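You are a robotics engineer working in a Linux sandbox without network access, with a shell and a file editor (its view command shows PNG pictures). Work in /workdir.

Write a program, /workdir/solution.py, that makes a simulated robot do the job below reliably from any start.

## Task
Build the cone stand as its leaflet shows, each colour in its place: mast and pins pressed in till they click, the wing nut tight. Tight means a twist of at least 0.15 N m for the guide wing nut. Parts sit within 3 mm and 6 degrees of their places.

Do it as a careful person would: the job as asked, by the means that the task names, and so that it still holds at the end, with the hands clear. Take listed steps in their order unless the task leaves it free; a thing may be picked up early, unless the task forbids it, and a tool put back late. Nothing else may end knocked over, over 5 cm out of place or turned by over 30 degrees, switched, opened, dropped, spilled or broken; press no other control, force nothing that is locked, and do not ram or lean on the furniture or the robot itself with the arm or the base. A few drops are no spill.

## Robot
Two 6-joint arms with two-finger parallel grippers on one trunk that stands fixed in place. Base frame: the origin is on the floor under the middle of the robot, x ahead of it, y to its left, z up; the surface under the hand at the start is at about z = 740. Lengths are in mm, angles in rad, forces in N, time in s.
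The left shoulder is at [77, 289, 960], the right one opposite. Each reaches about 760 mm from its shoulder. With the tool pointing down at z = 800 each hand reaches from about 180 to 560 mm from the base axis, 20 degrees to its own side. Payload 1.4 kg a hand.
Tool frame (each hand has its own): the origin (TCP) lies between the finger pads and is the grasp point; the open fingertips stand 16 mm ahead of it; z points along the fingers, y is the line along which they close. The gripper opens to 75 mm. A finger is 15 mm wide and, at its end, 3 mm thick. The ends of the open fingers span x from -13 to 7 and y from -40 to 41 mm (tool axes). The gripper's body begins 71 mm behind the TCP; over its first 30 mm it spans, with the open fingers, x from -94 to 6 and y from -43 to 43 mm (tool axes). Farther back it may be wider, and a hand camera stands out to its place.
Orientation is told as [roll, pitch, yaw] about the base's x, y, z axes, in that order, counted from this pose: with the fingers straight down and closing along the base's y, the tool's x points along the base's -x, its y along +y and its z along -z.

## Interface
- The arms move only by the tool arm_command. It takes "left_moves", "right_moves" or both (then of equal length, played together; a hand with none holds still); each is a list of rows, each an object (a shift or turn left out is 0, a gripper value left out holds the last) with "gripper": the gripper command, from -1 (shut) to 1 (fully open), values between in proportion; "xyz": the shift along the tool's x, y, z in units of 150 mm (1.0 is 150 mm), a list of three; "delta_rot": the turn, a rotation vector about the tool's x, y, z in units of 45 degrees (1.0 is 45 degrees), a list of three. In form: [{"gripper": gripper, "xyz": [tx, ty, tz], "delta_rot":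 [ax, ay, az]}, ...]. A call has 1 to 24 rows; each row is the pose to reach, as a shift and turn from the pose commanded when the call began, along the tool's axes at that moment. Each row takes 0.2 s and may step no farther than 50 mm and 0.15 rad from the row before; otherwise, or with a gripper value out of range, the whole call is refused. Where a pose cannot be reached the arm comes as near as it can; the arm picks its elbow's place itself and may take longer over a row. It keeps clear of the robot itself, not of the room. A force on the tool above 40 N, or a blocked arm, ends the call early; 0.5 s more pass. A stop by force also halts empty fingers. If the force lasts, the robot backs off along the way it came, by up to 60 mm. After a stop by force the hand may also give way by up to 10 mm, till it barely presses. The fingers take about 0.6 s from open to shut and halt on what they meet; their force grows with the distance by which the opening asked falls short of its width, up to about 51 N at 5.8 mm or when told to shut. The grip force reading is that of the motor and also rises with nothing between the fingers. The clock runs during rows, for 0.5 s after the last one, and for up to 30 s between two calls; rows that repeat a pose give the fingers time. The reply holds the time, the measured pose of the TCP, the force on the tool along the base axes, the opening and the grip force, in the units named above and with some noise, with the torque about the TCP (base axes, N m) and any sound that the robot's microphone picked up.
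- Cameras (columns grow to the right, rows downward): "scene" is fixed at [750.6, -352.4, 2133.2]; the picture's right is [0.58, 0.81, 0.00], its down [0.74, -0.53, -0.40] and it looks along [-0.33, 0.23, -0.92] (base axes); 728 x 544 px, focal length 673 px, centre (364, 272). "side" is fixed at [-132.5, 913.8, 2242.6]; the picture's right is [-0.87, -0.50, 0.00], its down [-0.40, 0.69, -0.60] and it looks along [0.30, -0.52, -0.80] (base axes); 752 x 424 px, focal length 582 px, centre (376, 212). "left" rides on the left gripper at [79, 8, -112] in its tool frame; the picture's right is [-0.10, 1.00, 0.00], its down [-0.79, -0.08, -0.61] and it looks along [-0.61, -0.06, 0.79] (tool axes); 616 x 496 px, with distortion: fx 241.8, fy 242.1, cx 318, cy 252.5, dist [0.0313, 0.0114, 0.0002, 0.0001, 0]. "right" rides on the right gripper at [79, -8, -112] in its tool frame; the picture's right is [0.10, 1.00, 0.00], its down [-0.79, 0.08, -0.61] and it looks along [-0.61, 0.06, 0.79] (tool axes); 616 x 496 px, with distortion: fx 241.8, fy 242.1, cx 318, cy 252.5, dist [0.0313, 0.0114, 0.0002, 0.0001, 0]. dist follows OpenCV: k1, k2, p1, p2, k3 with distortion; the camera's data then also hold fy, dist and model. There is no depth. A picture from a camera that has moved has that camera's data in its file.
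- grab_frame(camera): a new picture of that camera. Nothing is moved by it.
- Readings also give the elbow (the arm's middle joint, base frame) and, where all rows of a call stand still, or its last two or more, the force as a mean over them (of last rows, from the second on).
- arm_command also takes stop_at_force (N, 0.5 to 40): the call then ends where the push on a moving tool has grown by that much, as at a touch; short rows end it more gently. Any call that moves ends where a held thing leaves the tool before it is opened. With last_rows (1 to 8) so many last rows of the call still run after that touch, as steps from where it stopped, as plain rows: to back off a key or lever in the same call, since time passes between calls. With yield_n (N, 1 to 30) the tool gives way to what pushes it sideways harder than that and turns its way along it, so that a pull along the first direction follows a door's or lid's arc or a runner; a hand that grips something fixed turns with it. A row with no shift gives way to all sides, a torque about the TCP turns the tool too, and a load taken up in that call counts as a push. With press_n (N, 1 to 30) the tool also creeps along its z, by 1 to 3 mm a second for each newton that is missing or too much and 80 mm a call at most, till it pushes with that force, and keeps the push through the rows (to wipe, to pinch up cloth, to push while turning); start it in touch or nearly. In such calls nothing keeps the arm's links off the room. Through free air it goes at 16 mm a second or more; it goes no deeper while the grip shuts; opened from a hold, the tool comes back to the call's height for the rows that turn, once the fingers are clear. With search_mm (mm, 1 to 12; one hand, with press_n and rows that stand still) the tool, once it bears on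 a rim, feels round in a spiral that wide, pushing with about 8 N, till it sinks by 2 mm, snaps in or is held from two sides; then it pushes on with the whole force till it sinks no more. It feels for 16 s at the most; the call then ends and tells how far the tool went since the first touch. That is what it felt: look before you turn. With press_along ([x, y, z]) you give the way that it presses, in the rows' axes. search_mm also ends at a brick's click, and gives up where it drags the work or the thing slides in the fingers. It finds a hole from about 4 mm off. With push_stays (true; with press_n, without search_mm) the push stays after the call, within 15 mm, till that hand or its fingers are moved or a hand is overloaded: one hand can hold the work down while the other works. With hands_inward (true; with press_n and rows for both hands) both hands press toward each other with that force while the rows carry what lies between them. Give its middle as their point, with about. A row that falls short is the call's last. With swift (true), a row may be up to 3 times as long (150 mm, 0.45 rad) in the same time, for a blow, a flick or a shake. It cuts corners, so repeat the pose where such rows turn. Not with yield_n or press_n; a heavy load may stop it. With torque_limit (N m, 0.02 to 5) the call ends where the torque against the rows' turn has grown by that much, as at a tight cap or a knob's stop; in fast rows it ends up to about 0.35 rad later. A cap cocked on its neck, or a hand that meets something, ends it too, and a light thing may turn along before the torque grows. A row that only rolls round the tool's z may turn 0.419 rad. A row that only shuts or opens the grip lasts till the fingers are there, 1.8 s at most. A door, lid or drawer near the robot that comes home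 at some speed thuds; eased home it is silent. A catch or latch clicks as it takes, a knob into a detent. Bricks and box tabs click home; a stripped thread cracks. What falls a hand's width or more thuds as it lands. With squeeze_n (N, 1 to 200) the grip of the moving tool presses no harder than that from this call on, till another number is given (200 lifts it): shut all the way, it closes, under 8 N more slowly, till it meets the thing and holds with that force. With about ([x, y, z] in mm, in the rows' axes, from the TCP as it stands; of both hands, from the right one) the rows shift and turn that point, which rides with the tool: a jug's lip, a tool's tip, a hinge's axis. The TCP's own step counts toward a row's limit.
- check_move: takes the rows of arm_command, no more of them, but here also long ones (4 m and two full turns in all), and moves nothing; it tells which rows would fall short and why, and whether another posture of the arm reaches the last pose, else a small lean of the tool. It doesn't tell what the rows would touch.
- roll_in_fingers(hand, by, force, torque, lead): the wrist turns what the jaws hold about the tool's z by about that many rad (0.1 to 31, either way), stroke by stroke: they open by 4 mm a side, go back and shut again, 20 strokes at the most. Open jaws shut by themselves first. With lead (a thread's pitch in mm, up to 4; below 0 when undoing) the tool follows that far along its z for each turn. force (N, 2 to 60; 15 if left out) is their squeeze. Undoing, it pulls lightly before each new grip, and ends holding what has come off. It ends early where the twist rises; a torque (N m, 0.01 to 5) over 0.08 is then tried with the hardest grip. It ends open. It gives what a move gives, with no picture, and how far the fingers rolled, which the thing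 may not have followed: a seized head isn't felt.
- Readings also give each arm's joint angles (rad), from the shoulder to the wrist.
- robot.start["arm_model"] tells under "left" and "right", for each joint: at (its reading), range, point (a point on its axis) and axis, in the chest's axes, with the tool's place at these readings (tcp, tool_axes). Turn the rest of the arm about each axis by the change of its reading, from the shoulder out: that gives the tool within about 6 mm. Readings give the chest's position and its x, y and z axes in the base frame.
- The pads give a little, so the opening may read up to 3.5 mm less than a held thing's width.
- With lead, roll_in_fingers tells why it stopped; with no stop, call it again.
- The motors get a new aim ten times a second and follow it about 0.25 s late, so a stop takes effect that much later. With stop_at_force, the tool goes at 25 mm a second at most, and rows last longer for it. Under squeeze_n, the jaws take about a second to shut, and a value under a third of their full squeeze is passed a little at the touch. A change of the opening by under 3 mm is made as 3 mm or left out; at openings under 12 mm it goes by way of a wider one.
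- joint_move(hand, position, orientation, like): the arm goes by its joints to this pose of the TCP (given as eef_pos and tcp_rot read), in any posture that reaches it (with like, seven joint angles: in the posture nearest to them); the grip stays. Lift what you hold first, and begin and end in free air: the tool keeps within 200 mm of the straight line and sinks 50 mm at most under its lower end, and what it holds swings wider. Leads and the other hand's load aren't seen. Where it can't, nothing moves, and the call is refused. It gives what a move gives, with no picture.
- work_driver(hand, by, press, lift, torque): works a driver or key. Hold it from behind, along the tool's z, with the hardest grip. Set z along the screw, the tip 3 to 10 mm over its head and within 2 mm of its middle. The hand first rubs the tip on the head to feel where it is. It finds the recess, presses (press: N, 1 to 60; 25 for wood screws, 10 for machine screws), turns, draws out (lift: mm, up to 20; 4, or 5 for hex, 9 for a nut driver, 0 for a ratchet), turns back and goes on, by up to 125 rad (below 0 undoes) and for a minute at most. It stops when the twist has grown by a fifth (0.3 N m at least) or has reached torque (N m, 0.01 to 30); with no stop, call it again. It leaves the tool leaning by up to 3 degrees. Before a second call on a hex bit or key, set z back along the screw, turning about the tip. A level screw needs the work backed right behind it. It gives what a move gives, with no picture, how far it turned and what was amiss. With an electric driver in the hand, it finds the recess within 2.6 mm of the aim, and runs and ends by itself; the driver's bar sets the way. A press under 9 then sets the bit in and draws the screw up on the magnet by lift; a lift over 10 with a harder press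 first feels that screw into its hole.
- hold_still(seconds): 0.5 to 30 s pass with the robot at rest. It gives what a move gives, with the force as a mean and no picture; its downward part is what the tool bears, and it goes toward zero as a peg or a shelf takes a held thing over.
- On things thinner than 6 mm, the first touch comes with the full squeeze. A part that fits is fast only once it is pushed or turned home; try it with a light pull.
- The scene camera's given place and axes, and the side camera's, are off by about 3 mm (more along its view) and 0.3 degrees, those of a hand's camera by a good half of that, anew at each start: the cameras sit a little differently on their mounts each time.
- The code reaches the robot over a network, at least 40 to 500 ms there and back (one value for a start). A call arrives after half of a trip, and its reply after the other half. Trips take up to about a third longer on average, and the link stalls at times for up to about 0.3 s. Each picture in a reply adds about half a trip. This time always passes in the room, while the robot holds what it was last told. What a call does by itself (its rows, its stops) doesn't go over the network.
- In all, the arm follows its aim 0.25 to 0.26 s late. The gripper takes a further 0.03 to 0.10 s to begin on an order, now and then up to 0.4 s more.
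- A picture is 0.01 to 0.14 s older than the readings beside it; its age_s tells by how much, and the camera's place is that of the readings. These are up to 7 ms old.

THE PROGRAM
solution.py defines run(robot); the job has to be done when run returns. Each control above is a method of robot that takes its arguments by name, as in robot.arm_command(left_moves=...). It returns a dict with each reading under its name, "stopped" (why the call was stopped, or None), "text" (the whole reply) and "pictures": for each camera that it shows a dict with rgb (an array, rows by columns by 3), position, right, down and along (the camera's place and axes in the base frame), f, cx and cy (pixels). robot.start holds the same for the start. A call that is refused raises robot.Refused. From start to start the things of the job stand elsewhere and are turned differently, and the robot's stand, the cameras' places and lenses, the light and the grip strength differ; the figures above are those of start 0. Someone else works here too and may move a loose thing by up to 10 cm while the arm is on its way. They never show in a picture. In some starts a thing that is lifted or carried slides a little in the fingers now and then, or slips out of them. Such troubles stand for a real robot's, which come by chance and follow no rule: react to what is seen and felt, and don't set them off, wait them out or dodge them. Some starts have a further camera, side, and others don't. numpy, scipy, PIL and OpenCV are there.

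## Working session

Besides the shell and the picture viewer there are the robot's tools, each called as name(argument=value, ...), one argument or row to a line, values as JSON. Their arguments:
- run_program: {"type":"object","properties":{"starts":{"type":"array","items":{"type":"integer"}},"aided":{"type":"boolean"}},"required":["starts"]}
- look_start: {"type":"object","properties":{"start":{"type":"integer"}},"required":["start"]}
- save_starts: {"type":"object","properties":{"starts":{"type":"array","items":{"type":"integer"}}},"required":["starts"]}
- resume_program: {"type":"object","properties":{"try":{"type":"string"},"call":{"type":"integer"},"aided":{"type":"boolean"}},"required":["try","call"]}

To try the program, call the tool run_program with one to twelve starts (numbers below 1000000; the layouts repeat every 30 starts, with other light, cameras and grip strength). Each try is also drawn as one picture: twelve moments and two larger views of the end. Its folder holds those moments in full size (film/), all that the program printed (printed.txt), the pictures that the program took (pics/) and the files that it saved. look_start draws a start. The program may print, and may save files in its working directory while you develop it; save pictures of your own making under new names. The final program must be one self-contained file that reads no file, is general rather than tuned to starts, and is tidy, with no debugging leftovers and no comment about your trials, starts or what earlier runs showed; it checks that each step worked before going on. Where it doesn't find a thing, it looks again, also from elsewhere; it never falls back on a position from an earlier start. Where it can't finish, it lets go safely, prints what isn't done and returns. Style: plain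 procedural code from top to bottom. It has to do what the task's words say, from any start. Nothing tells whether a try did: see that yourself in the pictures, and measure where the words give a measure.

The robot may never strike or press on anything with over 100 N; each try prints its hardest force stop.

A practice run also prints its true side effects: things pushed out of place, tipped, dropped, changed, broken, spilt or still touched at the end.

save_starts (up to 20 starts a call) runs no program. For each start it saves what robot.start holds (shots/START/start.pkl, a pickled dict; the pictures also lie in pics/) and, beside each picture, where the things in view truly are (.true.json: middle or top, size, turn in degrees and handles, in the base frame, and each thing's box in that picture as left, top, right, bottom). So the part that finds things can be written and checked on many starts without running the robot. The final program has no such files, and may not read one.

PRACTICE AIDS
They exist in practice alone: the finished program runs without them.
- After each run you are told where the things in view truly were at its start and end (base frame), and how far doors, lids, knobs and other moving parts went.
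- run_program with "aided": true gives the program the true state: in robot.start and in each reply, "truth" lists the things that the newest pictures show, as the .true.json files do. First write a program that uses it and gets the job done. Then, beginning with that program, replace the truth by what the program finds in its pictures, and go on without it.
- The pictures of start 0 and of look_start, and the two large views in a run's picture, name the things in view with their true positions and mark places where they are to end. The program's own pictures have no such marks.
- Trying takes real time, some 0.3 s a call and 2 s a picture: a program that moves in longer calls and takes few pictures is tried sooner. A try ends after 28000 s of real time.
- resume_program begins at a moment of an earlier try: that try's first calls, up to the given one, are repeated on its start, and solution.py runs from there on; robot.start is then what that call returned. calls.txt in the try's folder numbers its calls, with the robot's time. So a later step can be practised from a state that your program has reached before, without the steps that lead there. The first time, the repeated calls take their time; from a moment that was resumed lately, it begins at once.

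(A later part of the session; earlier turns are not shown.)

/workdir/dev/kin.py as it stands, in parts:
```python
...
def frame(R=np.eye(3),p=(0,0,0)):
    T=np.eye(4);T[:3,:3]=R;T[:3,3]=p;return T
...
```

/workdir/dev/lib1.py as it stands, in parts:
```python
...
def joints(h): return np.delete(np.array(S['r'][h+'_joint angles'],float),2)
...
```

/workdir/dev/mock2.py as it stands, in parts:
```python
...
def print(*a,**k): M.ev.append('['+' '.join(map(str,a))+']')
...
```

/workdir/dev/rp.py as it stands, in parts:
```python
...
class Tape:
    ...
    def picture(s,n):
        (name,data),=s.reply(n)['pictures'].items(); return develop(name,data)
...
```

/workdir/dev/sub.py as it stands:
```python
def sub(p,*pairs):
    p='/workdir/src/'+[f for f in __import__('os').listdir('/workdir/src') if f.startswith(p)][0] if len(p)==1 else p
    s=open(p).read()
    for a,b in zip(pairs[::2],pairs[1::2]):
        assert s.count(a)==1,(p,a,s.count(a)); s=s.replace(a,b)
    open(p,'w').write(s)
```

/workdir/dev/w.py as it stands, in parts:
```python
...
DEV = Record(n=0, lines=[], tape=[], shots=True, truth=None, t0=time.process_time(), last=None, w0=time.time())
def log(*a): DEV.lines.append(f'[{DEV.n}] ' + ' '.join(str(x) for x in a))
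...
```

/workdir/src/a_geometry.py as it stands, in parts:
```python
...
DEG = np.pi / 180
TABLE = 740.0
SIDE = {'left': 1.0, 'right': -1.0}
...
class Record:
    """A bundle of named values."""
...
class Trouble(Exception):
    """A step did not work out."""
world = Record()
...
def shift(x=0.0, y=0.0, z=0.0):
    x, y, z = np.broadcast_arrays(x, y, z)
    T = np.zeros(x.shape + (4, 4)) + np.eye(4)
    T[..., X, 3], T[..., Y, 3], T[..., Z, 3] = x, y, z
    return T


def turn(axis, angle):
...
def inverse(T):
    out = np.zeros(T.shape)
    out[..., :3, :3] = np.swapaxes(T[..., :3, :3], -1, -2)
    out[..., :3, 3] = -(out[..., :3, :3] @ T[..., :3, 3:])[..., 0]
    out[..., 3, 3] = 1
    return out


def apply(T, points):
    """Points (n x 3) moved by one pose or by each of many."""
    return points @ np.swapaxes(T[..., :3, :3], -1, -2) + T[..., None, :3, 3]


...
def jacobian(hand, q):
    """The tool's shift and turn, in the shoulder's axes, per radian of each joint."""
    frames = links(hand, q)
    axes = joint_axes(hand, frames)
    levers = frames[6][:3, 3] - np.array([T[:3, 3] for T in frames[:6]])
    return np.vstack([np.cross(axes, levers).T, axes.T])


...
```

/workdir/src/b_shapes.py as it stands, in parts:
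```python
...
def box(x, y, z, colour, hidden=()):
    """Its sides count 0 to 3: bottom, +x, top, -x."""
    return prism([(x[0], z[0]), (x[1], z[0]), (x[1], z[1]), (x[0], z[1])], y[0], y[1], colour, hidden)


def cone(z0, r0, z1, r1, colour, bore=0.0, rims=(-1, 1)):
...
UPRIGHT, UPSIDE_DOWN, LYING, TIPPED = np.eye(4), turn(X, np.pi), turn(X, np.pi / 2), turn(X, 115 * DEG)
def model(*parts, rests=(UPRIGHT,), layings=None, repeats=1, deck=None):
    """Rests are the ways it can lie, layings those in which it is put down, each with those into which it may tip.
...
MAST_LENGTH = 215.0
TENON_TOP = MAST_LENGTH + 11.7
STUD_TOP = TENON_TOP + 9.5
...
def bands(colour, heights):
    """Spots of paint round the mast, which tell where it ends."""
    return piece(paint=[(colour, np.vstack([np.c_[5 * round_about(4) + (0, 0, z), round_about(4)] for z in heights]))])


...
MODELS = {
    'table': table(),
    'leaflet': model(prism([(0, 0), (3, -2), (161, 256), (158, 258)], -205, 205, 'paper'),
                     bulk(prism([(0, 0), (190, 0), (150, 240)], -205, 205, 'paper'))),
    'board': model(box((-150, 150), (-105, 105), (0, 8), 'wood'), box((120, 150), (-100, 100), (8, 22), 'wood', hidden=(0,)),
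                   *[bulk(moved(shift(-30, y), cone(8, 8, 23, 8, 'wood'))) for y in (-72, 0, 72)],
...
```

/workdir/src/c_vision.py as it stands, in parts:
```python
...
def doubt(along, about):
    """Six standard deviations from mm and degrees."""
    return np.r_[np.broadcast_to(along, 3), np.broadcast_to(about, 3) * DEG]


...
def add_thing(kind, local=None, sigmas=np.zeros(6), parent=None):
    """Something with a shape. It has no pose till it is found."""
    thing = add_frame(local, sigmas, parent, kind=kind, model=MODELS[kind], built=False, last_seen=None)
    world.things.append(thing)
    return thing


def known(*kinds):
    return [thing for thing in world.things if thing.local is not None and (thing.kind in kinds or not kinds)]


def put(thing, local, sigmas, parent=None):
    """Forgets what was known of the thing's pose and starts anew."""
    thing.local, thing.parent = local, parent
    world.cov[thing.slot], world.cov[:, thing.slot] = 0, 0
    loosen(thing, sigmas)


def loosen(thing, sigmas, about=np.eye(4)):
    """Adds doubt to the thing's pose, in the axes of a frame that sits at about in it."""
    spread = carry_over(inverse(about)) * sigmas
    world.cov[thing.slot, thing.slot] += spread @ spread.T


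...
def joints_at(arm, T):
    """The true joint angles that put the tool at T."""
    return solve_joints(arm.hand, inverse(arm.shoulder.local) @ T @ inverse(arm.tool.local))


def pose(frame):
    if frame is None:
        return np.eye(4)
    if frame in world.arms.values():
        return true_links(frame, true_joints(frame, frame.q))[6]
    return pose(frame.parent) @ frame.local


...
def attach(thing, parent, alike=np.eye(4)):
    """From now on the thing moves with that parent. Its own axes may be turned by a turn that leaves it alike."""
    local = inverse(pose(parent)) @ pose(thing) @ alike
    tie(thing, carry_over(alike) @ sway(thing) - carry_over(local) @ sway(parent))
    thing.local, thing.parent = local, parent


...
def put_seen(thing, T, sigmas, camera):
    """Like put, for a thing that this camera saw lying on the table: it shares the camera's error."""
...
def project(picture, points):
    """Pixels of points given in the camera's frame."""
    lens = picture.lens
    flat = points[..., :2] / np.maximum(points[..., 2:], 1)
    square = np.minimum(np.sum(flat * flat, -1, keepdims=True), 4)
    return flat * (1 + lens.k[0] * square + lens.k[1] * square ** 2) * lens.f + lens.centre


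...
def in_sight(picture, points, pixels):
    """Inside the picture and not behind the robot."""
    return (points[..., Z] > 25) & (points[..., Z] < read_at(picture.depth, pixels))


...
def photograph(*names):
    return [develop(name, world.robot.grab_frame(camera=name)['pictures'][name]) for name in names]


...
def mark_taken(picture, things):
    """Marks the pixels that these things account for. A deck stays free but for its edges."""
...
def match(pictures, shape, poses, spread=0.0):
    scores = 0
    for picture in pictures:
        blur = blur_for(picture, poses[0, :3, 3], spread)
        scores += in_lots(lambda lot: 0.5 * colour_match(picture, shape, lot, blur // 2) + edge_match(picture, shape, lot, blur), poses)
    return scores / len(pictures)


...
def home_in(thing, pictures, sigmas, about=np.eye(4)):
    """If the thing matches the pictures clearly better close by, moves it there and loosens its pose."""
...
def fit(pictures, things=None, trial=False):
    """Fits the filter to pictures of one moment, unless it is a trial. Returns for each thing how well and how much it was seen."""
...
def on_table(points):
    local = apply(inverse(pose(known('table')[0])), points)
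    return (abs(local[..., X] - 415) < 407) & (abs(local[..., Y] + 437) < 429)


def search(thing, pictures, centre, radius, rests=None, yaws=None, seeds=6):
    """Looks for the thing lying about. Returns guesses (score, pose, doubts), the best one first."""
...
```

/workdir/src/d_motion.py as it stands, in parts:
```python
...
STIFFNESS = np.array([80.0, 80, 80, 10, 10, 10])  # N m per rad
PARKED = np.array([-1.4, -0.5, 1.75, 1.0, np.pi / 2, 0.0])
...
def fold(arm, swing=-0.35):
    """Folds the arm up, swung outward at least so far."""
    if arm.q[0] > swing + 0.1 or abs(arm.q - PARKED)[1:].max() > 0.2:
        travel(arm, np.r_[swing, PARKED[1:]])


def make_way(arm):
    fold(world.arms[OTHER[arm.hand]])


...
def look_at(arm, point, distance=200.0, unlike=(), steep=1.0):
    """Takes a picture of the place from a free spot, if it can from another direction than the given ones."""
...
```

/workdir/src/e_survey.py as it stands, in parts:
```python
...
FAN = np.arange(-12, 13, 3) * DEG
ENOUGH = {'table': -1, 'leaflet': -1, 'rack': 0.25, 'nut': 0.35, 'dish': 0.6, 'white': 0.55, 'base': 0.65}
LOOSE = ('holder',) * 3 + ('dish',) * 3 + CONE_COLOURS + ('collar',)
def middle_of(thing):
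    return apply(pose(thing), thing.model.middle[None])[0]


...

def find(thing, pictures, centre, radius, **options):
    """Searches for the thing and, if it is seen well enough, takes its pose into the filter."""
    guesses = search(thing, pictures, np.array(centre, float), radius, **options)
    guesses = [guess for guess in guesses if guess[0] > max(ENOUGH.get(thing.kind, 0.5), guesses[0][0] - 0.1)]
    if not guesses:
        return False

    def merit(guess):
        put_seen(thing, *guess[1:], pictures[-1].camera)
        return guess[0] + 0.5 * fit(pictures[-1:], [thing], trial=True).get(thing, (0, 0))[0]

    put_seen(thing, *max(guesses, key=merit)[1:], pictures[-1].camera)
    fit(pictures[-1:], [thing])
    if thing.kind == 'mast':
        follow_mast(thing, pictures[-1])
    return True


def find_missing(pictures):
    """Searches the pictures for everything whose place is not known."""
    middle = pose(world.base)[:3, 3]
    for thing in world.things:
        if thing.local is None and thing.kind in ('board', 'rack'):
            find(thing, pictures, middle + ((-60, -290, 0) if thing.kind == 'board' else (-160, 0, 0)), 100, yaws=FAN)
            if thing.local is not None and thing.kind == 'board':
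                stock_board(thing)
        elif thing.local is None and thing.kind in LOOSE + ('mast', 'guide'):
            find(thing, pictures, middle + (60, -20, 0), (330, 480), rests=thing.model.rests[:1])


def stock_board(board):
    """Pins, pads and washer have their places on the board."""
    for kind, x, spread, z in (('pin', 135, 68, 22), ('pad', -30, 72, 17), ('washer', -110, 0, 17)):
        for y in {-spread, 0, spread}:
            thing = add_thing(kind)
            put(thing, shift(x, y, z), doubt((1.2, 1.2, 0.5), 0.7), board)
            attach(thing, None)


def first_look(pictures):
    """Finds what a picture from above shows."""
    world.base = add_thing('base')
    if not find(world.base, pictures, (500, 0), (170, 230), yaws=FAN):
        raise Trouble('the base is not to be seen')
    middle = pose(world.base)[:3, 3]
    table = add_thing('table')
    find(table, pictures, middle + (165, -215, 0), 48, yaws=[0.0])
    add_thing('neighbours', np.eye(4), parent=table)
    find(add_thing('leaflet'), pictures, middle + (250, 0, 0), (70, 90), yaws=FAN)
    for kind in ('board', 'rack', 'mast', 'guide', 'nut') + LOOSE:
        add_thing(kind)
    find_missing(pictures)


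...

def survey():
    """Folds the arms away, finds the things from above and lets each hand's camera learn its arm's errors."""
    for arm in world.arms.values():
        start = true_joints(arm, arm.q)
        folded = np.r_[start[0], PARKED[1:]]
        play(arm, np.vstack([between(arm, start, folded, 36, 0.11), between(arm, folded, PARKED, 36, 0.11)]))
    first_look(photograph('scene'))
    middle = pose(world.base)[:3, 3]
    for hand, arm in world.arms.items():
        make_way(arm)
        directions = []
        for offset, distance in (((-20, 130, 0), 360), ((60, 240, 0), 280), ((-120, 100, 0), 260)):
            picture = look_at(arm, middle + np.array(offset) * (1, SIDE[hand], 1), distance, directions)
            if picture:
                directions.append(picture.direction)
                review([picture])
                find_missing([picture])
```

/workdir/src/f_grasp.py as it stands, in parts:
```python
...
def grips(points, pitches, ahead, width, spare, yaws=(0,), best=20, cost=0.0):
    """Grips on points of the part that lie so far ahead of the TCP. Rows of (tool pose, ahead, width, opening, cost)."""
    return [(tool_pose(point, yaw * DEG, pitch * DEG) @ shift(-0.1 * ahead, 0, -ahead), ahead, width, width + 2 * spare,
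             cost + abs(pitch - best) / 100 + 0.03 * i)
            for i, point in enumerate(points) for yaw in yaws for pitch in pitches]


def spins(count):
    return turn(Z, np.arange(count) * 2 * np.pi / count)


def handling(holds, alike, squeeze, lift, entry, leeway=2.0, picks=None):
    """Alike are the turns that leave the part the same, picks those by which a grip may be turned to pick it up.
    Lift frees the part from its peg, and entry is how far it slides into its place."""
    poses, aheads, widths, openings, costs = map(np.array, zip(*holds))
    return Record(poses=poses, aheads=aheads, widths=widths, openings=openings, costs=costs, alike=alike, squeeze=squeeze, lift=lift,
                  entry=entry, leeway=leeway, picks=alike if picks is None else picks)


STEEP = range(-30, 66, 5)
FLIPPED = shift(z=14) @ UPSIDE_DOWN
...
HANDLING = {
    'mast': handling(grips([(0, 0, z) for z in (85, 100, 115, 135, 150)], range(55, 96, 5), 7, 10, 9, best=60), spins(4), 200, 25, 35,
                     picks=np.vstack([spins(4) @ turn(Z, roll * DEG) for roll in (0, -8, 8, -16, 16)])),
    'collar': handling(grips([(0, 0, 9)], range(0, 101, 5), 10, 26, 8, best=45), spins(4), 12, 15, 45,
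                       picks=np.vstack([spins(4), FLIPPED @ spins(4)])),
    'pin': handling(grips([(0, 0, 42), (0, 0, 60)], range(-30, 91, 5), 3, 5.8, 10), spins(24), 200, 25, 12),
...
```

```bash
cd /workdir && cat /tmp/r.py; cat dev/rp.py; cat dev/sub.py; cat dev/par.sh; cat worlds/list; cat dev/mock2.py; ls runs | tail -20
```

```text
import sys; sys.path.insert(0,'/workdir/dev'); import rp
DEV.shots=False
L=MAST_LENGTH
TEN=model(box((-4.95,4.95),(-4.95,4.95),(L-8,L),'cream',hidden=(0,)),box((-3.4,3.4),(-3.4,3.4),(L,TENON_TOP),'steel',hidden=(0,)),cone(TENON_TOP,2.4,STUD_TOP,2.4,'steel',rims=(1,)),bands('not cream',(L+2,L+5)))
for path in sys.argv[1:]:
    t=ck(path); o=[]
    for x in world.things: x.last_seen=None
    for n in range(4,27):
        t=ck(path)
        if n>len(t.tape) or t.tape[n-1][0]!='grab_frame': continue
        p=t.picture(n); mast,=known('mast'); fit([p]); mark_taken(p,())
        e=[]
        for F in (np.eye(4),shift(z=L)@UPSIDE_DOWN):
            P=pose(mast)@F; top=apply(inverse(p.pose)@P,np.array([[0,0,L-10],[0,0,L+20]]))
            if not in_sight(p,top,project(p,top)).all(): e.append('-'); continue
            off=np.arange(-45,46.); s=match([p],TEN,P@shift(z=off)); e.append('%.2f@%d(%d)'%(s.max(),off[s.argmax()],np.linalg.norm(top[0])))
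        o.append(p.name[0]+':'+'|'.join(e))
    print(path.split('/')[-2],'y',pose(mast)[1,2].round(),' '.join(o))
"""offline: load sources + wrapper; ck(path) restores a checkpoint; Tape replays a run"""
import sys,glob,os,pickle
g=sys.modules['__main__'].__dict__
for f in sorted(glob.glob('/workdir/src/[a-z]_*.py'))+['/workdir/dev/draw.py','/workdir/dev/w.py']:
    exec(compile(open(f).read(),f,'exec'),g)
exec('''
class Refused(Exception): pass
class Done(BaseException): pass
def untape(rep):
    if isinstance(rep,str): raise Refused(rep)
    return {**rep,'pictures':{c:{**p,'rgb':cv2.imdecode(p['rgb'],1)} for c,p in rep.get('pictures',{}).items()}}
class Tape:
    Refused=Refused
    def __init__(s,run,at=None):
        s.start,s.saved,s.tape=pickle.load(open(run+'/tape.pkl','rb')); s.first=s.saved[0] if s.saved else 0; s.i=0 if at is None else at-s.first
    def reply(s,n): return untape(s.tape[n-1-s.first][2])
    def picture(s,n):
        (name,data),=s.reply(n)['pictures'].items(); return develop(name,data)
    def __getattr__(s,name):
        def call(**k):
            if s.i>=len(s.tape) or s.tape[s.i][0]!=name: print('tape ends/diverges at',s.i+s.first+1,name); raise Done
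            s.i+=1; return untape(s.tape[s.i-1][2])
        return call
def ck(path):
    run=os.path.dirname(path); n=int(path[-8:-4]); t=Tape(run,n); DEV.n=n; load_world(open(path,'rb').read(),Spy(t)); os.makedirs('/tmp/rp',exist_ok=True); os.chdir('/tmp/rp'); return t
def out(): print('\\n'.join(l[:230] for l in DEV.lines)); DEV.lines.clear()
''',g)
def sub(p,*pairs):
    p='/workdir/src/'+[f for f in __import__('os').listdir('/workdir/src') if f.startswith(p)][0] if len(p)==1 else p
    s=open(p).read()
    for a,b in zip(pairs[::2],pairs[1::2]):
        assert s.count(a)==1,(p,a,s.count(a)); s=s.replace(a,b)
    open(p,'w').write(s)
#!/bin/bash
# par.sh script file... : two at a time
s=$1; shift; export OMP_NUM_THREADS=1; printf '%s\n' "$@" | xargs -P2 -n1 python3 $s 2>&1 | cut -c1-600
/workdir/runs/029_start2/ck_0018.bin
/workdir/runs/029_start3/ck_0018.bin
/workdir/runs/029_start6/ck_0018.bin
/workdir/runs/029_start7/ck_0019.bin
/workdir/runs/029_start9/ck_0020.bin
/workdir/runs/029_start10/ck_0019.bin
/workdir/runs/029_start22/ck_0018.bin
/workdir/runs/029_start25/ck_0019.bin
/workdir/runs/031_start10/ck_0019.bin
/workdir/runs/031_start6/ck_0018.bin
/workdir/runs/031_start9/ck_0019.bin
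"""kinematic mock of the whole job on surveyed worlds: mock2.py ck.bin ..."""
import sys; sys.path.insert(0,'/workdir/dev'); import rp, time, traceback
DEV.shots=False
M=Record(t=0,ev=[],worst=40)
def checkpoint(name=''): pass
def play(arm,joints,opening=None,touching=False,**o):
    if opening is not None: arm.opening=opening
    if not arm.load and len(joints)<30:
        g=hand_gaps(arm,true_links(arm,joints[-1:])[6]@arm.tool.local,arm.opening).min()
        if g<-1.5: M.ev.append('gap%.0f'%g)
    arm.q=readings_for(arm,joints[-1]); M.t+=0.2*len(joints)+0.9; return {'stopped':None,'text':''}
def push(arm,force,drop=0): world.clicks+=force>15; M.t+=1.5; return {'stopped':None,'text':''}
def set_grip(arm,opening,rows=1,**o): arm.opening=opening or arm.width; M.t+=2
def photograph(*n): M.t+=1; return [Record()]
def review(p): return set(known())
def fit(p,things=None,trial=False): return {t:(1,100) for t in known()}
def home_in(*a): pass
def aim_roughly(p): pass
def follow_mast(*a): pass
def examine(thing,point,radius):
    arm=nearest_arm(point); make_way(arm); M.ev.append('STOP'); 
    if not look_at(arm,point,150): M.ev.append('nolook')
    return True
def hunt(thing): raise Trouble('lost')
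_pick=pick_up
def pick_up(hold): M.ev.append(f'{hold.thing.kind[:3]}:{hold.arm.hand[0]}{hold.grip}/{hold.cost:.1f}' if os.environ.get('V') or hold.cost>1.8 else ''); _pick(hold)
import builtins
def print(*a,**k): M.ev.append('['+' '.join(map(str,a))+']')
for path in sys.argv[1:]:
    t=ck(path); world.variety=0; world.clicks=0; M.ev=[]; M.t=0; t0=time.time()
    for x in world.things: x.last_seen=None
    for s in build():
        if s[1]=='nut' and not known('nut'): continue
        try: do(*s)
        except Trouble as e:
            print('FAIL',e); th=next(x for x in world.things if x.kind==s[1] and not x.built); put(th,shift(*s[3:]),np.zeros(6),s[2]); th.built=True
            for a in world.arms.values(): a.load=None
    builtins.print(path.split('/')[-2],'cpu %.0f robot %.0f'%(time.time()-t0,M.t),' '.join(e for i,e in enumerate(M.ev) if e and e not in M.ev[max(0,i-1):i]),flush=True)
025_start0
026_start0
027_start0
028_start0
029_start1
029_start10
029_start14
029_start2
029_start22
029_start25
029_start3
029_start5
029_start6
029_start7
029_start8
029_start9
030_start0
031_start10
031_start6
031_start9
```

```bash
cd /workdir && cp -r src /tmp/src_bak_0840 && for r in 031_start9 031_start10; do grep -h "  fit " runs/$r/log.txt | tr ' ' '\n' | grep -E '^[a-z]{3,4}:[0-9.]+/[0-9]+' | awk -F'[:/]' '$2<0.4 && $3>=15 {c[$1]++} END {for (k in c) printf "%s:%d ",k,c[k]; print ""}'; grep -c "  fit " runs/$r/log.txt; done; grep -h -E "CONFIRM|PLAN" runs/031_start9/log.txt | cut -c1-170; sed -n '/STEP dish/,/CONFIRM dish/p' runs/031_start9/log.txt | grep -E "sink|off|rel" | head -40 | cut -c1-150
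```

```text
coll:2 hold:1 pin:3 rack:1 blue:1 
124
pin:2 rack:2 
127
[20] PLAN mast left 4 0.9 [255.   11.3 763.8] [-180.   -14.9   89.1]
[55] CONFIRM mast 0.86/81 [-0.1 -0.5  2.4] [-0.2  0.2 -1. ] [0.69 0.46 3.84 0.24 1.36 1.73]
[56] PLAN collar right 10 1.1 [ 312.2 -178.9  764.6] [-180.    24.2  -91.5]
[103] CONFIRM collar 0.90/52 [ 0.1  0.2 -0.1] [ 0.3  0.6 -1.6] [0.68 0.39 0.46 0.89 1.73 1.55]
[104] PLAN pin right 12 0.7 [ 530.  -219.4  806.5] [-179.7   29.9 -164.9]
[142] CONFIRM pin 0.86/136 [-0.4 -0.  -0.1] [-0.5  0.8 -0.3] [0.5  0.54 0.65 0.93 0.85 1.75]
[143] PLAN pin right 12 0.7 [ 530.6 -287.4  806.8] [180.   29.6 179.9]
[176] CONFIRM pin 0.86/136 [ 0.1  0.2 -1. ] [ 0.2 -0.6  0. ] [0.45 0.47 0.64 0.84 0.79 1.5 ]
[177] PLAN pin right 10 0.5 [ 531.6 -355.4  806.7] [180.   19.9 180. ]
[206] CONFIRM pin 0.84/126 [ 0.2 -0.3 -0.5] [0.1 2.2 0.5] [0.57 0.48 0.88 0.78 0.96 1.75]
[207] PLAN dish left 11 0.9 [401.4 243.  762.9] [180.   25.  178.9]
[236] CONFIRM dish 0.83/113 [0.1 0.3 0.2] [-0.1  0.3  0. ] [0.45 0.36 0.51 0.65 0.7  1.5 ]
[237] PLAN dish left 13 1.0 [514.8 249.9 761.9] [179.9  35.  167.5]
[264] CONFIRM dish 0.83/117 [0.  0.  0.8] [ 0.3  1.1 -0.5] [0.52 0.39 0.43 0.62 0.71 1.75]
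[265] PLAN dish right 11 1.0 [282.3 216.8 762.9] [-180.    25.  -114.7]
[314] CONFIRM dish 0.85/112 [0.3 0.  0.6] [-0.8  0.9  0.3] [0.5  0.37 0.55 0.66 0.73 1.75]
[315] PLAN pad left 13 1.1 [ 364.4 -210.3  773.3] [-179.3   34.9  120.3]
[336] PLAN pad right 13 1.2 [ 361.  -358.3  773.2] [-180.    34.8  165. ]
[353] PLAN pad right 13 1.4 [ 362.5 -214.4  773.2] [180.   34.9 156.3]
[372] PLAN pad left 14 1.3 [ 365.7 -210.1  772.9] [-179.9   39.9  118.3]
[396] PLAN pad left 15 1.4 [ 363.9 -210.9  772.2] [179.8  44.7 126.8]
[420] PLAN pad right 11 1.3 [ 364.1 -287.7  774.1] [ 180.    24.8 -164.9]
[213]       off [-1.72  0.12 -0.32]
[213] off [ 1.7  0.1 -0.4] [ 0.1  0.3 -0.2]
[218] rel [-1.9  1.9 90.5] [ 0.2  0.2 -0.3] [0.45 0.24 0.34 0.32 0.44 0.94]
[218]       off [-0.7   2.6   4.52]
[219]       off [ 0.42 -0.73  0.31]
[220] rel [ 1.   0.6 86.5] [ 0.1 -0.1  0. ] [0.44 0.22 0.33 0.28 0.43 0.95]
[220]       off [1.09 0.02 4.47]
[221]       off [ 0.19 -1.01  0.66]
[222]       off [-0.07 -0.22 -0.48]
[223]    sink [ 0.5   0.41 73.16] [0.1 0.1 0.1]
[224]    sink [ 0.54  0.58 59.05] [0.  0.3 0.2]
[225]    sink [ 0.6   0.59 44.24] [0.  0.2 0.2]
[226]    sink [-0.46  0.55 29.09] [-0.1  0.2  0.1]
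[227]    sink [-0.49  0.41 12.83] [-0.1 -0.1 -0. ]
[228]    sink [-0.1   0.38  2.74] [-0.1  0.1 -0. ]
[230]    sink [-0.12  0.37  0.42] [-0.1  0.1 -0. ]
[232]    sink [0.16 0.38 0.37] [-0.1  0.1 -0. ]
[242]       off [-0.34  0.05  1.74]
[242] off [-0.7 -0.  -1.6] [ 0.1  0.1 -0.1]
[247] rel [-2.4 -0.  88.2] [ 0.2  0.3 -0.1] [0.48 0.2  0.28 0.29 0.44 0.87]
[247]       off [-2.16  1.17  2.14]
[248]       off [ 0.43 -0.17 -0.55]
[249] rel [-0.   0.1 85.2] [ 0.1 -0.1 -0. ] [0.48 0.19 0.27 0.26 0.43 0.88]
[249]       off [-0.03  0.09  3.19]
[250]       off [ 0.72 -0.79  0.68]
[251]       off [-0.65  0.32  0.19]
[252]    sink [ 0.61  0.06 72.72] [-0.   0.4  0.1]
[253]    sink [ 0.91  0.3  58.99] [ 0.1  0.4 -0.1]
[254]    sink [ 1.03  0.45 44.81] [ 0.1  0.3 -0.1]
[255]    sink [ 1.24  0.48 30.57] [ 0.1  0.3 -0. ]
[256]    sink [ 1.26  0.54 15.97] [ 0.1  0.4 -0. ]
[257]    sink [1.06 0.64 6.87] [ 0.   0.4 -0.1]
[258]    sink [1.12 0.55 0.55] [-0.   0.4 -0.1]
[260]    sink [0.61 0.14 0.27] [-0.1  0.5 -0. ]
[272]       off [1.17 2.68 2.08]
[273]       off [-1.03  0.39  0.46]
[273] off [-0.1  1.1 -0.4] [-0.1  0.2 -0. ]
[278] rel [-1.6  1.  91.7] [ 0.1 -0.1  0. ] [0.43 0.22 0.34 0.32 0.44 0.94]
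[278]       off [-1.88  0.03  5.71]
[279]       off [-1.45 -1.15 -2.44]
```

```bash
cd /workdir && cat > /tmp/e1.py <<'EOF'
import sys; sys.path.insert(0,'/workdir/dev')
from sub import sub
sub('a','''    levers = frames[6][:3, 3] - np.array([T[:3, 3] for T in frames[:6]])
    return np.vstack([np.cross(axes, levers).T, axes.T])''','''    levers = np.stack([frames[6][..., :3, 3] - T[..., :3, 3] for T in frames[:6]], -2)
    return np.swapaxes(np.concatenate([np.cross(axes, levers), axes], -1), -1, -2)''')
sub('b','''def halo(''','''def mast_ends(*shafts):
    return (*[box((-4.95, 4.95), (-4.95, 4.95), z, 'cream', hidden) for z, hidden in shafts],
            box((-3.4, 3.4), (-3.4, 3.4), (MAST_LENGTH, TENON_TOP), 'steel', hidden=(0,)),
            cone(TENON_TOP, 2.4, STUD_TOP, 2.4, 'steel', rims=(1,)), bands('cream', (2, 5, MAST_LENGTH - 5, MAST_LENGTH - 2)),
            bands('not cream', (-5, -2, MAST_LENGTH + 2, MAST_LENGTH + 5)))


def halo(''',
'''    'mast': model(box((-4.95, 4.95), (-4.95, 4.95), (0, MAST_LENGTH), 'cream'),
                  box((-3.4, 3.4), (-3.4, 3.4), (MAST_LENGTH, TENON_TOP), 'steel', hidden=(0,)),
                  cone(TENON_TOP, 2.4, STUD_TOP, 2.4, 'steel', rims=(1,)),
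                  bands('cream', (2, 5, MAST_LENGTH - 5, MAST_LENGTH - 2)),
                  bands('not cream', (-5, -2, MAST_LENGTH + 2, MAST_LENGTH + 5)), rests=(LYING,), repeats=4),
''','''    'mast': model(*mast_parts(((0, MAST_LENGTH), ())), rests=(LYING,), repeats=4),
    'mast ends': model(*mast_parts(((0, 18), (2,)), ((MAST_LENGTH - 8, MAST_LENGTH), (0,)))),
''')
sub('b','def mast_ends(*shafts):\n','def mast_parts(*shafts):\n    """Each shaft is a stretch of the wooden part, with its hidden sides."""\n')
sub('c','built=False, last_seen=None)','built=False, last_seen=None, perch=None, misses=0)')
EOF
python3 /tmp/e1.py && cat > /tmp/r.py <<'EOF'
import sys; sys.path.insert(0,'/workdir/dev'); import rp
DEV.shots=False
L=MAST_LENGTH
for path in sys.argv[1:]:
    t=ck(path); o=[]
    for n in range(4,27):
        t=ck(path)
        if n>len(t.tape) or t.tape[n-1][0]!='grab_frame': continue
        p=t.picture(n); mast,=known('mast'); fit([p]); mark_taken(p,())
        e=[]
        top=apply(inverse(p.pose)@pose(mast),np.array([[0,0,0],[0,0,L+20]])); vis=in_sight(p,top,project(p,top))
        if not vis.any(): continue
        for F in (np.eye(4),shift(z=L)@UPSIDE_DOWN):
            P=pose(mast)@F
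            off=np.arange(-70,71.); s=match([p],MODELS['mast ends'],P@shift(z=off)); e.append('%.2f@%d'%(s.max(),off[s.argmax()]))
        o.append(p.name[0]+'%d:'%vis.sum()+'|'.join(e))
    print(path.split('/')[-2],'y',pose(mast)[1,2].round(),' '.join(o))
EOF
dev/par.sh /tmp/r.py $(cat worlds/list)
```

```text
029_start2 y -1.0 s1:0.46@-69|0.42@-47 l1:0.41@1|0.38@-68 l2:0.91@0|0.43@0 r1:0.25@1|0.12@-2 r2:0.80@0|0.69@0 s1:0.48@-69|0.42@-47
029_start3 y -1.0 s1:0.51@1|0.40@-68 l1:0.43@0|0.37@-22 l2:-0.15@-42|-0.06@23 r2:-0.11@69|0.01@63 s1:0.52@-1|0.40@-68
029_start7 y -1.0 s1:0.73@0|0.40@-22 l1:0.42@0|0.27@-21 l2:0.86@0|0.40@-67 r1:0.45@0|0.31@-1 r1:0.65@0|0.80@0 s1:0.72@0|0.41@-49
029_start6 y 1.0 s2:0.54@0|0.86@1 l1:0.33@-69|0.38@1 l2:0.41@-58|0.89@0 r1:0.40@1|0.43@-23 r1:0.38@60|0.35@-43 r1:0.53@0|0.46@-1 s2:0.54@0|0.85@1
029_start9 y -1.0 s1:0.41@0|0.36@-70 l1:0.15@0|0.09@-23 l2:0.84@0|0.38@-70 r1:0.43@0|0.37@0 r2:0.95@0|0.56@0 s1:0.41@0|0.38@-70
029_start10 y 1.0 s1:0.37@-62|0.36@52 l1:0.31@-22|0.41@0 l2:0.39@-38|0.81@0 r1:0.39@0|0.41@-24 r1:0.61@1|0.66@-1 s1:0.37@-26|0.36@52
029_start22 y 1.0 s1:0.38@-21|0.43@-70 l1:0.39@-47|0.41@0 l2:0.50@-13|0.71@0 r1:0.34@0|0.49@-1 r2:0.82@0|0.64@-3 s1:0.38@-21|0.44@-70 r2:0.59@1|0.49@-2
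029_start25 y -1.0 s1:0.53@-68|0.46@3 l1:0.17@-54|0.07@-20 l2:-0.13@10|0.03@-34 r1:0.42@-1|0.39@0 r2:-0.07@-63|0.08@63 s1:0.55@-65|0.50@3
031_start10 y -1.0 s1:0.38@-1|0.40@-64 l1:0.39@1|0.32@-22 l2:0.79@0|0.43@-67 r1:0.38@-22|0.39@0 r2:0.59@-1|0.65@0 s1:0.38@-1|0.40@-64 l1:0.85@0|0.49@-1
031_start6 y 1.0 s2:0.55@0|0.85@1 l1:0.34@-68|0.38@0 l2:0.39@-70|0.81@0 r1:0.40@1|0.40@-2 r1:0.42@-1|0.37@-33 r1:0.58@-1|0.51@-1 s2:0.56@0|0.87@1 l1:0.36@27|0.35@-65 s2:0.43@0|0.36@0
031_start9 y -1.0 s1:0.40@0|0.36@-65 l1:0.10@0|0.08@-22 l1:0.38@1|0.35@-70 r1:0.44@0|0.37@0 r2:0.96@0|0.58@0 s1:0.39@0|0.38@-65 l1:0.53@0|0.36@-20 l1:0.53@2|0.38@-59
```

```bash
cd /workdir && cat > /tmp/r2.py <<'EOF'
import sys; sys.path.insert(0,'/workdir/dev'); import rp
DEV.shots=False
L=MAST_LENGTH; tiles=[]
for path in ('/workdir/runs/029_start22/ck_0018.bin','/workdir/runs/031_start10/ck_0019.bin','/workdir/runs/029_start7/ck_0019.bin'):
    t=ck(path); row=[]
    for n in range(6,19):
        t=ck(path)
        if t.tape[n-1][0]!='grab_frame': continue
        p=t.picture(n); mast,=known('mast'); fit([p])
        ends=project(p,apply(inverse(p.pose)@pose(mast),np.array([[0,0,0],[0,0,L]])))
        if pose(mast)[1,2]>0: ends=ends[::-1]
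        for e in ends:
            row.append(cv2.resize(cv2.getRectSubPix(np.clip(p.rgb,0,255).astype(np.uint8),(64,64),tuple(map(float,e))),(128,128))[...,::-1])
    tiles.append(np.hstack((row+[np.zeros((128,128,3),np.uint8)]*12)[:12]))
cv2.imwrite('/tmp/m.png',np.vstack(tiles))
EOF
python3 /tmp/r2.py
```

```text
(no output)
```

View /tmp/m.png

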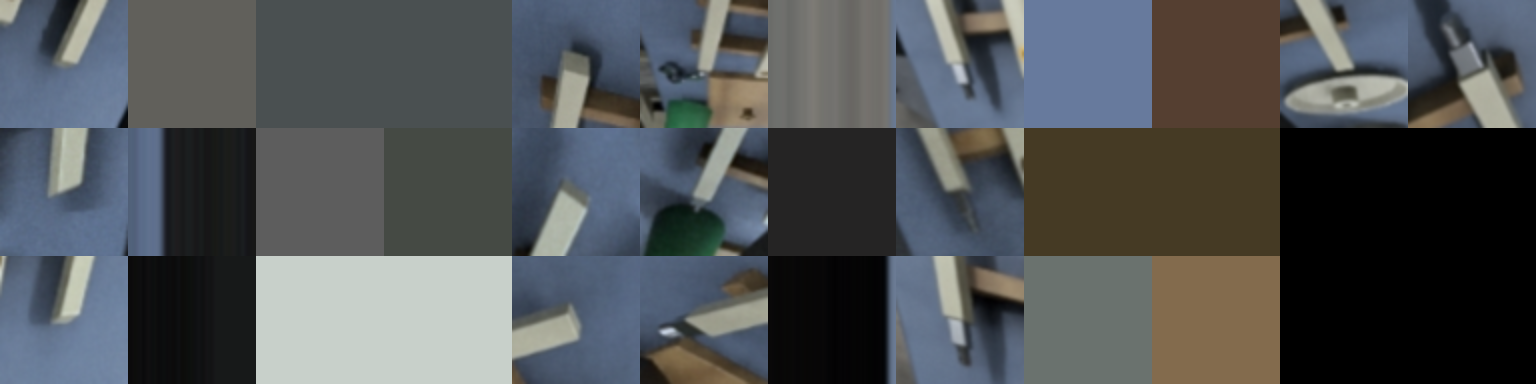

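```bash
cd /workdir && python3 - <<'EOF'
s=open('src/e_survey.py').read()
a=s.index('def follow_mast'); b=s.index('def find(')
s=s[:a]+'''def level_axes(thing):
    """The base's axes at the thing's middle, counted in the thing's frame."""
    return inverse(pose(thing)) @ shift(*middle_of(thing))


'''+s[b:]
a=s.index('def find('); b=s.index('def find_missing')
s=s[:a]+'''def find(thing, pictures, centre, radius, **options):
    """Searches for the thing and, if it is seen well enough, takes its pose into the filter."""
    thing.local = None
    guesses = search(thing, pictures, np.array(centre, float), radius, **options)
    guesses = [guess for guess in guesses if guess[0] > max(ENOUGH.get(thing.kind, 0.5), guesses[0][0] - 0.1)]

    def quality(guess):
        put_seen(thing, *guess[1:], pictures[-1].camera)
        return fit(pictures[-1:], [thing], trial=True).get(thing, (0.5, 0))[0]

    rated = [(guess, quality(guess)) for guess in guesses]
    rated = [(guess[0] + 0.5 * fits, guess) for guess, fits in rated if fits > 0.4 or thing.model.deck]
    thing.local, thing.misses = None, 0
    if rated:
        put_seen(thing, *max(rated, key=lambda entry: entry[0])[1][1:], pictures[-1].camera)
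        fit(pictures[-1:], [thing])
    return bool(rated)


'''+s[b:]
a=s.index('def stock_board'); b=s.index('def first_look')
s=s[:a]+'''def put_on_perch(thing):
    """Takes the thing to be on the peg, or in the seat, where it was left."""
    put(thing, thing.perch.local, doubt((1.2, 1.2, 0.5), 0.7), thing.perch.parent)
    attach(thing, None)


def stock_board(board):
    """Pins, pads and washer have their places on the board."""
    for kind, x, spread, z in (('pin', 135, 68, 22), ('pad', -30, 72, 17), ('washer', -110, 0, 17)):
        for y in {-spread, 0, spread}:
            thing = add_thing(kind)
            thing.perch = Record(parent=board, local=shift(x, y, z))
            put_on_perch(thing)


'''+s[b:]
a=s.index('def first_look'); b=s.index('def survey')
s=s[:a]+'''def first_look():
    """Finds what a picture from above shows."""
    world.base = add_thing('base')
    for _ in range(4):
        pictures = photograph('scene')
        if find(world.base, pictures, (500, 0), (170, 230), yaws=FAN):
            break
    else:
        raise Trouble('the base is not to be seen')
    middle = pose(world.base)[:3, 3]
    table = add_thing('table')
    find(table, pictures, middle + (165, -215, 0), 48, yaws=[0.0])
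    add_thing('neighbours', np.eye(4), parent=table)
    find(add_thing('leaflet'), pictures, middle + (250, 0, 0), (70, 90), yaws=FAN)
    for kind in ('board', 'rack', 'mast', 'guide', 'nut') + LOOSE:
        add_thing(kind)
    find_missing(pictures)


def relocate(fixture):
    """Moves the base, board or rack, with what stands on it, to where a picture from above shows it clearly better."""
    scene, now = photograph('scene'), pose(fixture)
    guesses = search(fixture, scene, middle_of(fixture), 110, yaws=np.arctan2(now[Y, X], now[X, X]) + 2 * FAN)
    fixture.misses = 0
    log('RELOCATE', fixture.kind, guesses[0][0], match(scene, fixture.model, now[None]))
    if guesses[0][0] > match(scene, fixture.model, now[None])[0] + 0.1:
        put_seen(fixture, *guesses[0][1:], scene[0].camera)
        fit(scene, [fixture])
        for thing in known():
            if thing.perch and thing.perch.parent is fixture:
                put_on_perch(thing)


def review(pictures):
    """Fits the pictures, and counts how often in a row a thing has not shown where it should. Returns what was seen."""
    verdicts = fit(pictures)
    for thing, (quality, amount) in verdicts.items():
        if amount < 15 or thing.kind == 'finger' or thing.parent is not None:
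            continue
        thing.misses = thing.misses + 1 if quality < 0.4 else 0
        if quality < 0.55:
            loosen(thing, doubt((1, 1, 0), (0, 0, 50 / thing.model.radius)), level_axes(thing))
        if thing.model.deck and thing.misses > 1:
            relocate(thing)
    return {thing for thing, (quality, amount) in verdicts.items() if quality > 0.45 and amount > 8}


def look_from_near(point, distance, unlike=(), steep=1.0):
    """Like look_at, with the nearer hand or else with the other one."""
    for hand in sorted(SIDE, key=lambda hand: -SIDE[hand] * point[Y]):
        make_way(world.arms[hand])
        picture = look_at(world.arms[hand], point, distance, unlike, steep)
        if picture:
            return picture
    return None


def look_closely(thing, unlike=()):
    """Fits the thing's pose to a close picture from aslant. Returns that picture if the thing shows well in it."""
    picture = look_from_near(middle_of(thing), max(135, 2 * thing.model.radius), unlike, steep=0.8)
    if not picture:
        return None
    fit([picture], [other for other in known() if other is not thing])
    home_in(thing, [picture], doubt(1.2, min(8, 200 / thing.model.radius)), shift(*thing.model.middle))
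    quality, amount = fit([picture], [thing]).get(thing, (0, 0))
    return picture if quality > 0.5 and amount > 35 else None


def examine(thing, point, radius):
    """Searches for a small thing from close above. A second picture, from the side, confirms it and tells how it leans."""
    thing.local = None
    above = look_from_near(point, max(150, 2 * thing.model.radius + 15, 2.2 * radius))
    if above:
        review([above])
    if above and find(thing, [above], point, radius, seeds=10):
        loosen(thing, doubt(0.5, min(5, 120 / thing.model.radius)), shift(*thing.model.middle))
        if look_closely(thing, [above.direction]):
            return True
    thing.local = None
    return False


def hunt(thing, everywhere):
    """Finds a lost thing: on its perch, at the likeliest spots in a picture from above, or else by going over the table."""
    log('HUNT', thing.kind)
    if thing.local is not None:
        thing.last_seen = middle_of(thing)
    thing.misses = 0
    if thing.perch:
        put_on_perch(thing)
        picture = look_closely(thing)
        if picture and look_closely(thing, [picture.direction]):
            return True
    thing.local = None
    for arm in world.arms.values():
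        fold(arm, PARKED[0])
    scene = photograph('scene')
    review(scene)
    middle = pose(world.base)[:3, 3]
    centre, radius = (middle + (0, -260, 0), (330, 260)) if thing.last_seen is None else (thing.last_seen, 160)
    spots = []
    for _, T, _ in search(thing, scene, centre, radius, rests=thing.model.rests[:2], seeds=25):
        spot = apply(T, thing.model.middle[None])[0]
        if len(spots) < 3 and all(np.linalg.norm(spot - other) > 60 for other in spots):
            spots.append(spot)
    sweep = np.array([(x, y, TABLE) for x in range(240, 700, 150) for y in range(-525, 530, 150)])
    sweep = sweep[on_table(sweep)]
    sweep = sweep[np.argsort(np.linalg.norm(sweep - centre, axis=1))][:None if everywhere else 1]
    found = any(examine(thing, *where) for where in [(spot, 35) for spot in spots] + [(spot, 90) for spot in sweep])
    thing.perch = None if found else thing.perch
    return found


def match_ends(mast, pictures, turns, margin):
    """The mast's sides tell neither where it ends nor which way it points, so its ends are matched."""
    changes = np.vstack([UPRIGHT[None], *[way @ shift(z=np.arange(-70, 71)) for way in turns]])
    for picture in pictures:
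        mark_taken(picture, ())
    scores = match(pictures, MODELS['mast ends'], pose(mast) @ changes)
    log('ENDS', scores[0].round(2), [(s.max().round(2), s.argmax() - 70) for s in scores[1:].reshape(len(turns), -1)])
    if scores.max() > scores[0] + margin:
        attach(mast, None, changes[scores.argmax()])
        loosen(mast, doubt((0, 0, 1), 0))


def check_mast(mast):
    """Looks at both ends of the mast from close by."""
    pictures = []
    for end in apply(pose(mast), np.outer((-8, MAST_LENGTH + 8), (0, 0, 1))):
        picture = look_from_near(end, 160)
        if picture:
            review([picture])
            pictures.append(picture)
    if pictures:
        match_ends(mast, pictures, (UPRIGHT, shift(z=MAST_LENGTH) @ UPSIDE_DOWN), 0.01)


def take_stock(kind):
    """Finds again whatever is no longer where it was. Returns the parts of this kind that are at hand."""
    review(photograph('scene'))
    for thing in world.things:
        if thing.misses > 1 and not thing.built:
            hunt(thing, everywhere=False)
    parts = [thing for thing in world.things if thing.kind == kind and not thing.built]
    if all(part.local is None for part in parts) and not any(hunt(part, everywhere=True) for part in parts[:1]):
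        raise Trouble(f'no {kind} is to be seen')
    if kind == 'mast':
        check_mast(parts[0])
    return [part for part in parts if part.local is not None]


'''+s[b:]
s=s.replace("    first_look(photograph('scene'))\n","    first_look()\n")
s+='''    for thing in world.things:
        if thing.local is None and thing.kind in LOOSE + ('mast', 'guide'):
            thing.misses = 2
'''
open('src/e_survey.py','w').write(s)
EOF
cat > /tmp/e2.py <<'EOF'
import sys; sys.path.insert(0,'/workdir/dev')
from sub import sub
sub('d','''    thing.last_seen = pose(thing)[:3, 3]
    thing.local = thing.parent = None
''','''    thing.last_seen, thing.misses = pose(thing)[:3, 3], 2
    thing.local = thing.parent = None
''')
sub('f','def handling(holds, alike, squeeze, lift, entry, leeway=2.0, picks=None):','def handling(holds, alike, squeeze, lift, entry, leeway=2.0, picks=None, press=0.0):',
"    Lift frees the part from its peg, and entry is how far it slides into its place.","    Lift frees the part from its peg, entry is how far it slides into its place, and press the force that it may need there.",
"entry=entry, leeway=leeway, picks=alike if picks is None else picks)","entry=entry, leeway=leeway, picks=alike if picks is None else picks, press=press)",
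"range(55, 96, 5), 7, 10, 9, best=60), spins(4), 200, 25, 35,","range(45, 96, 5), 7, 10, 9, best=60), spins(4), 200, 45, 35,",
"for roll in (0, -8, 8, -16, 16)])),","for roll in (0, -8, 8, -16, 16)]), press=30),",
"picks=np.vstack([spins(4), FLIPPED @ spins(4)])),","picks=np.vstack([way @ spins(4) @ turn(Z, off * DEG) for way in (UPRIGHT, FLIPPED) for off in (0, -14, 14)])),",
"spins(24), 200, 25, 12),","spins(24), 200, 25, 12, press=30),",
"12, 55.4, 6), spins(24), 8,","12, 53, 7), spins(24), 8,",
"handling(grips([(0, 0, 8)], STEEP, 9, 20, 8, yaws=(0, 180)), spins(1), 200, 25, 22),",
"""handling(grips([(0, 0, 8)], STEEP, 9, 20, 8, yaws=(0, 180))
                      + grips([(-32, 0, 5), (-48, 0, 5)], STEEP, 10, 12, 8, yaws=(0, 180), cost=0.6), spins(1), 200, 25, 22),""",
"def holds_at(arm, thing, T, turns, moves, poses, openings, caution=1.0):","def holds_at(arm, thing, T, turns, moves, poses, openings, caution, press=0.0):",
"""    costs = 0.04 / (abs(room) + 0.03) + 1.5 / (np.maximum(gaps, 0) + 2) + 0.2 * abs(joints_at(arm, tools)[:, 5]) + 2 * slopes
""","""    joints = joints_at(arm, tools)
    bends = press / 1000 * np.linalg.norm(jacobian(arm.hand, joints)[:, Z] / STIFFNESS, axis=1)
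    skews = np.repeat([mismatch_of_turn(way, HANDLING[thing.kind]) for way in turns], len(poses))
    costs = (0.04 / (abs(room) + 0.03) + 1.5 / (np.maximum(gaps, 0) + 2) + 0.2 * abs(joints[:, 5]) + 2 * slopes
             + 6 * np.maximum(bends - 0.42, 0))
""".replace("    skews = np.repeat([mismatch_of_turn(way, HANDLING[thing.kind]) for way in turns], len(poses))\n",""),
)
EOF
python3 /tmp/e2.py; grep -n "picks" src/*.py | cut -c1-200
```

```text
src/f_grasp.py:16:def handling(holds, alike, squeeze, lift, entry, leeway=2.0, picks=None, press=0.0):
src/f_grasp.py:17:    """Alike are the turns that leave the part the same, picks those by which a grip may be turned to pick it up.
src/f_grasp.py:21:                  entry=entry, leeway=leeway, picks=alike if picks is None else picks, press=press)
src/f_grasp.py:29:                     picks=np.vstack([spins(4) @ turn(Z, roll * DEG) for roll in (0, -8, 8, -16, 16)]), press=30),
src/f_grasp.py:31:                       picks=np.vstack([way @ spins(4) @ turn(Z, off * DEG) for way in (UPRIGHT, FLIPPED) for off in (0, -14, 14)])),
src/f_grasp.py:95:    return {hand: holds_at(arm, thing, T, how.picks, [shift(z=how.lift)], how.poses, how.openings) for hand, arm in world.arms.items()}
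```

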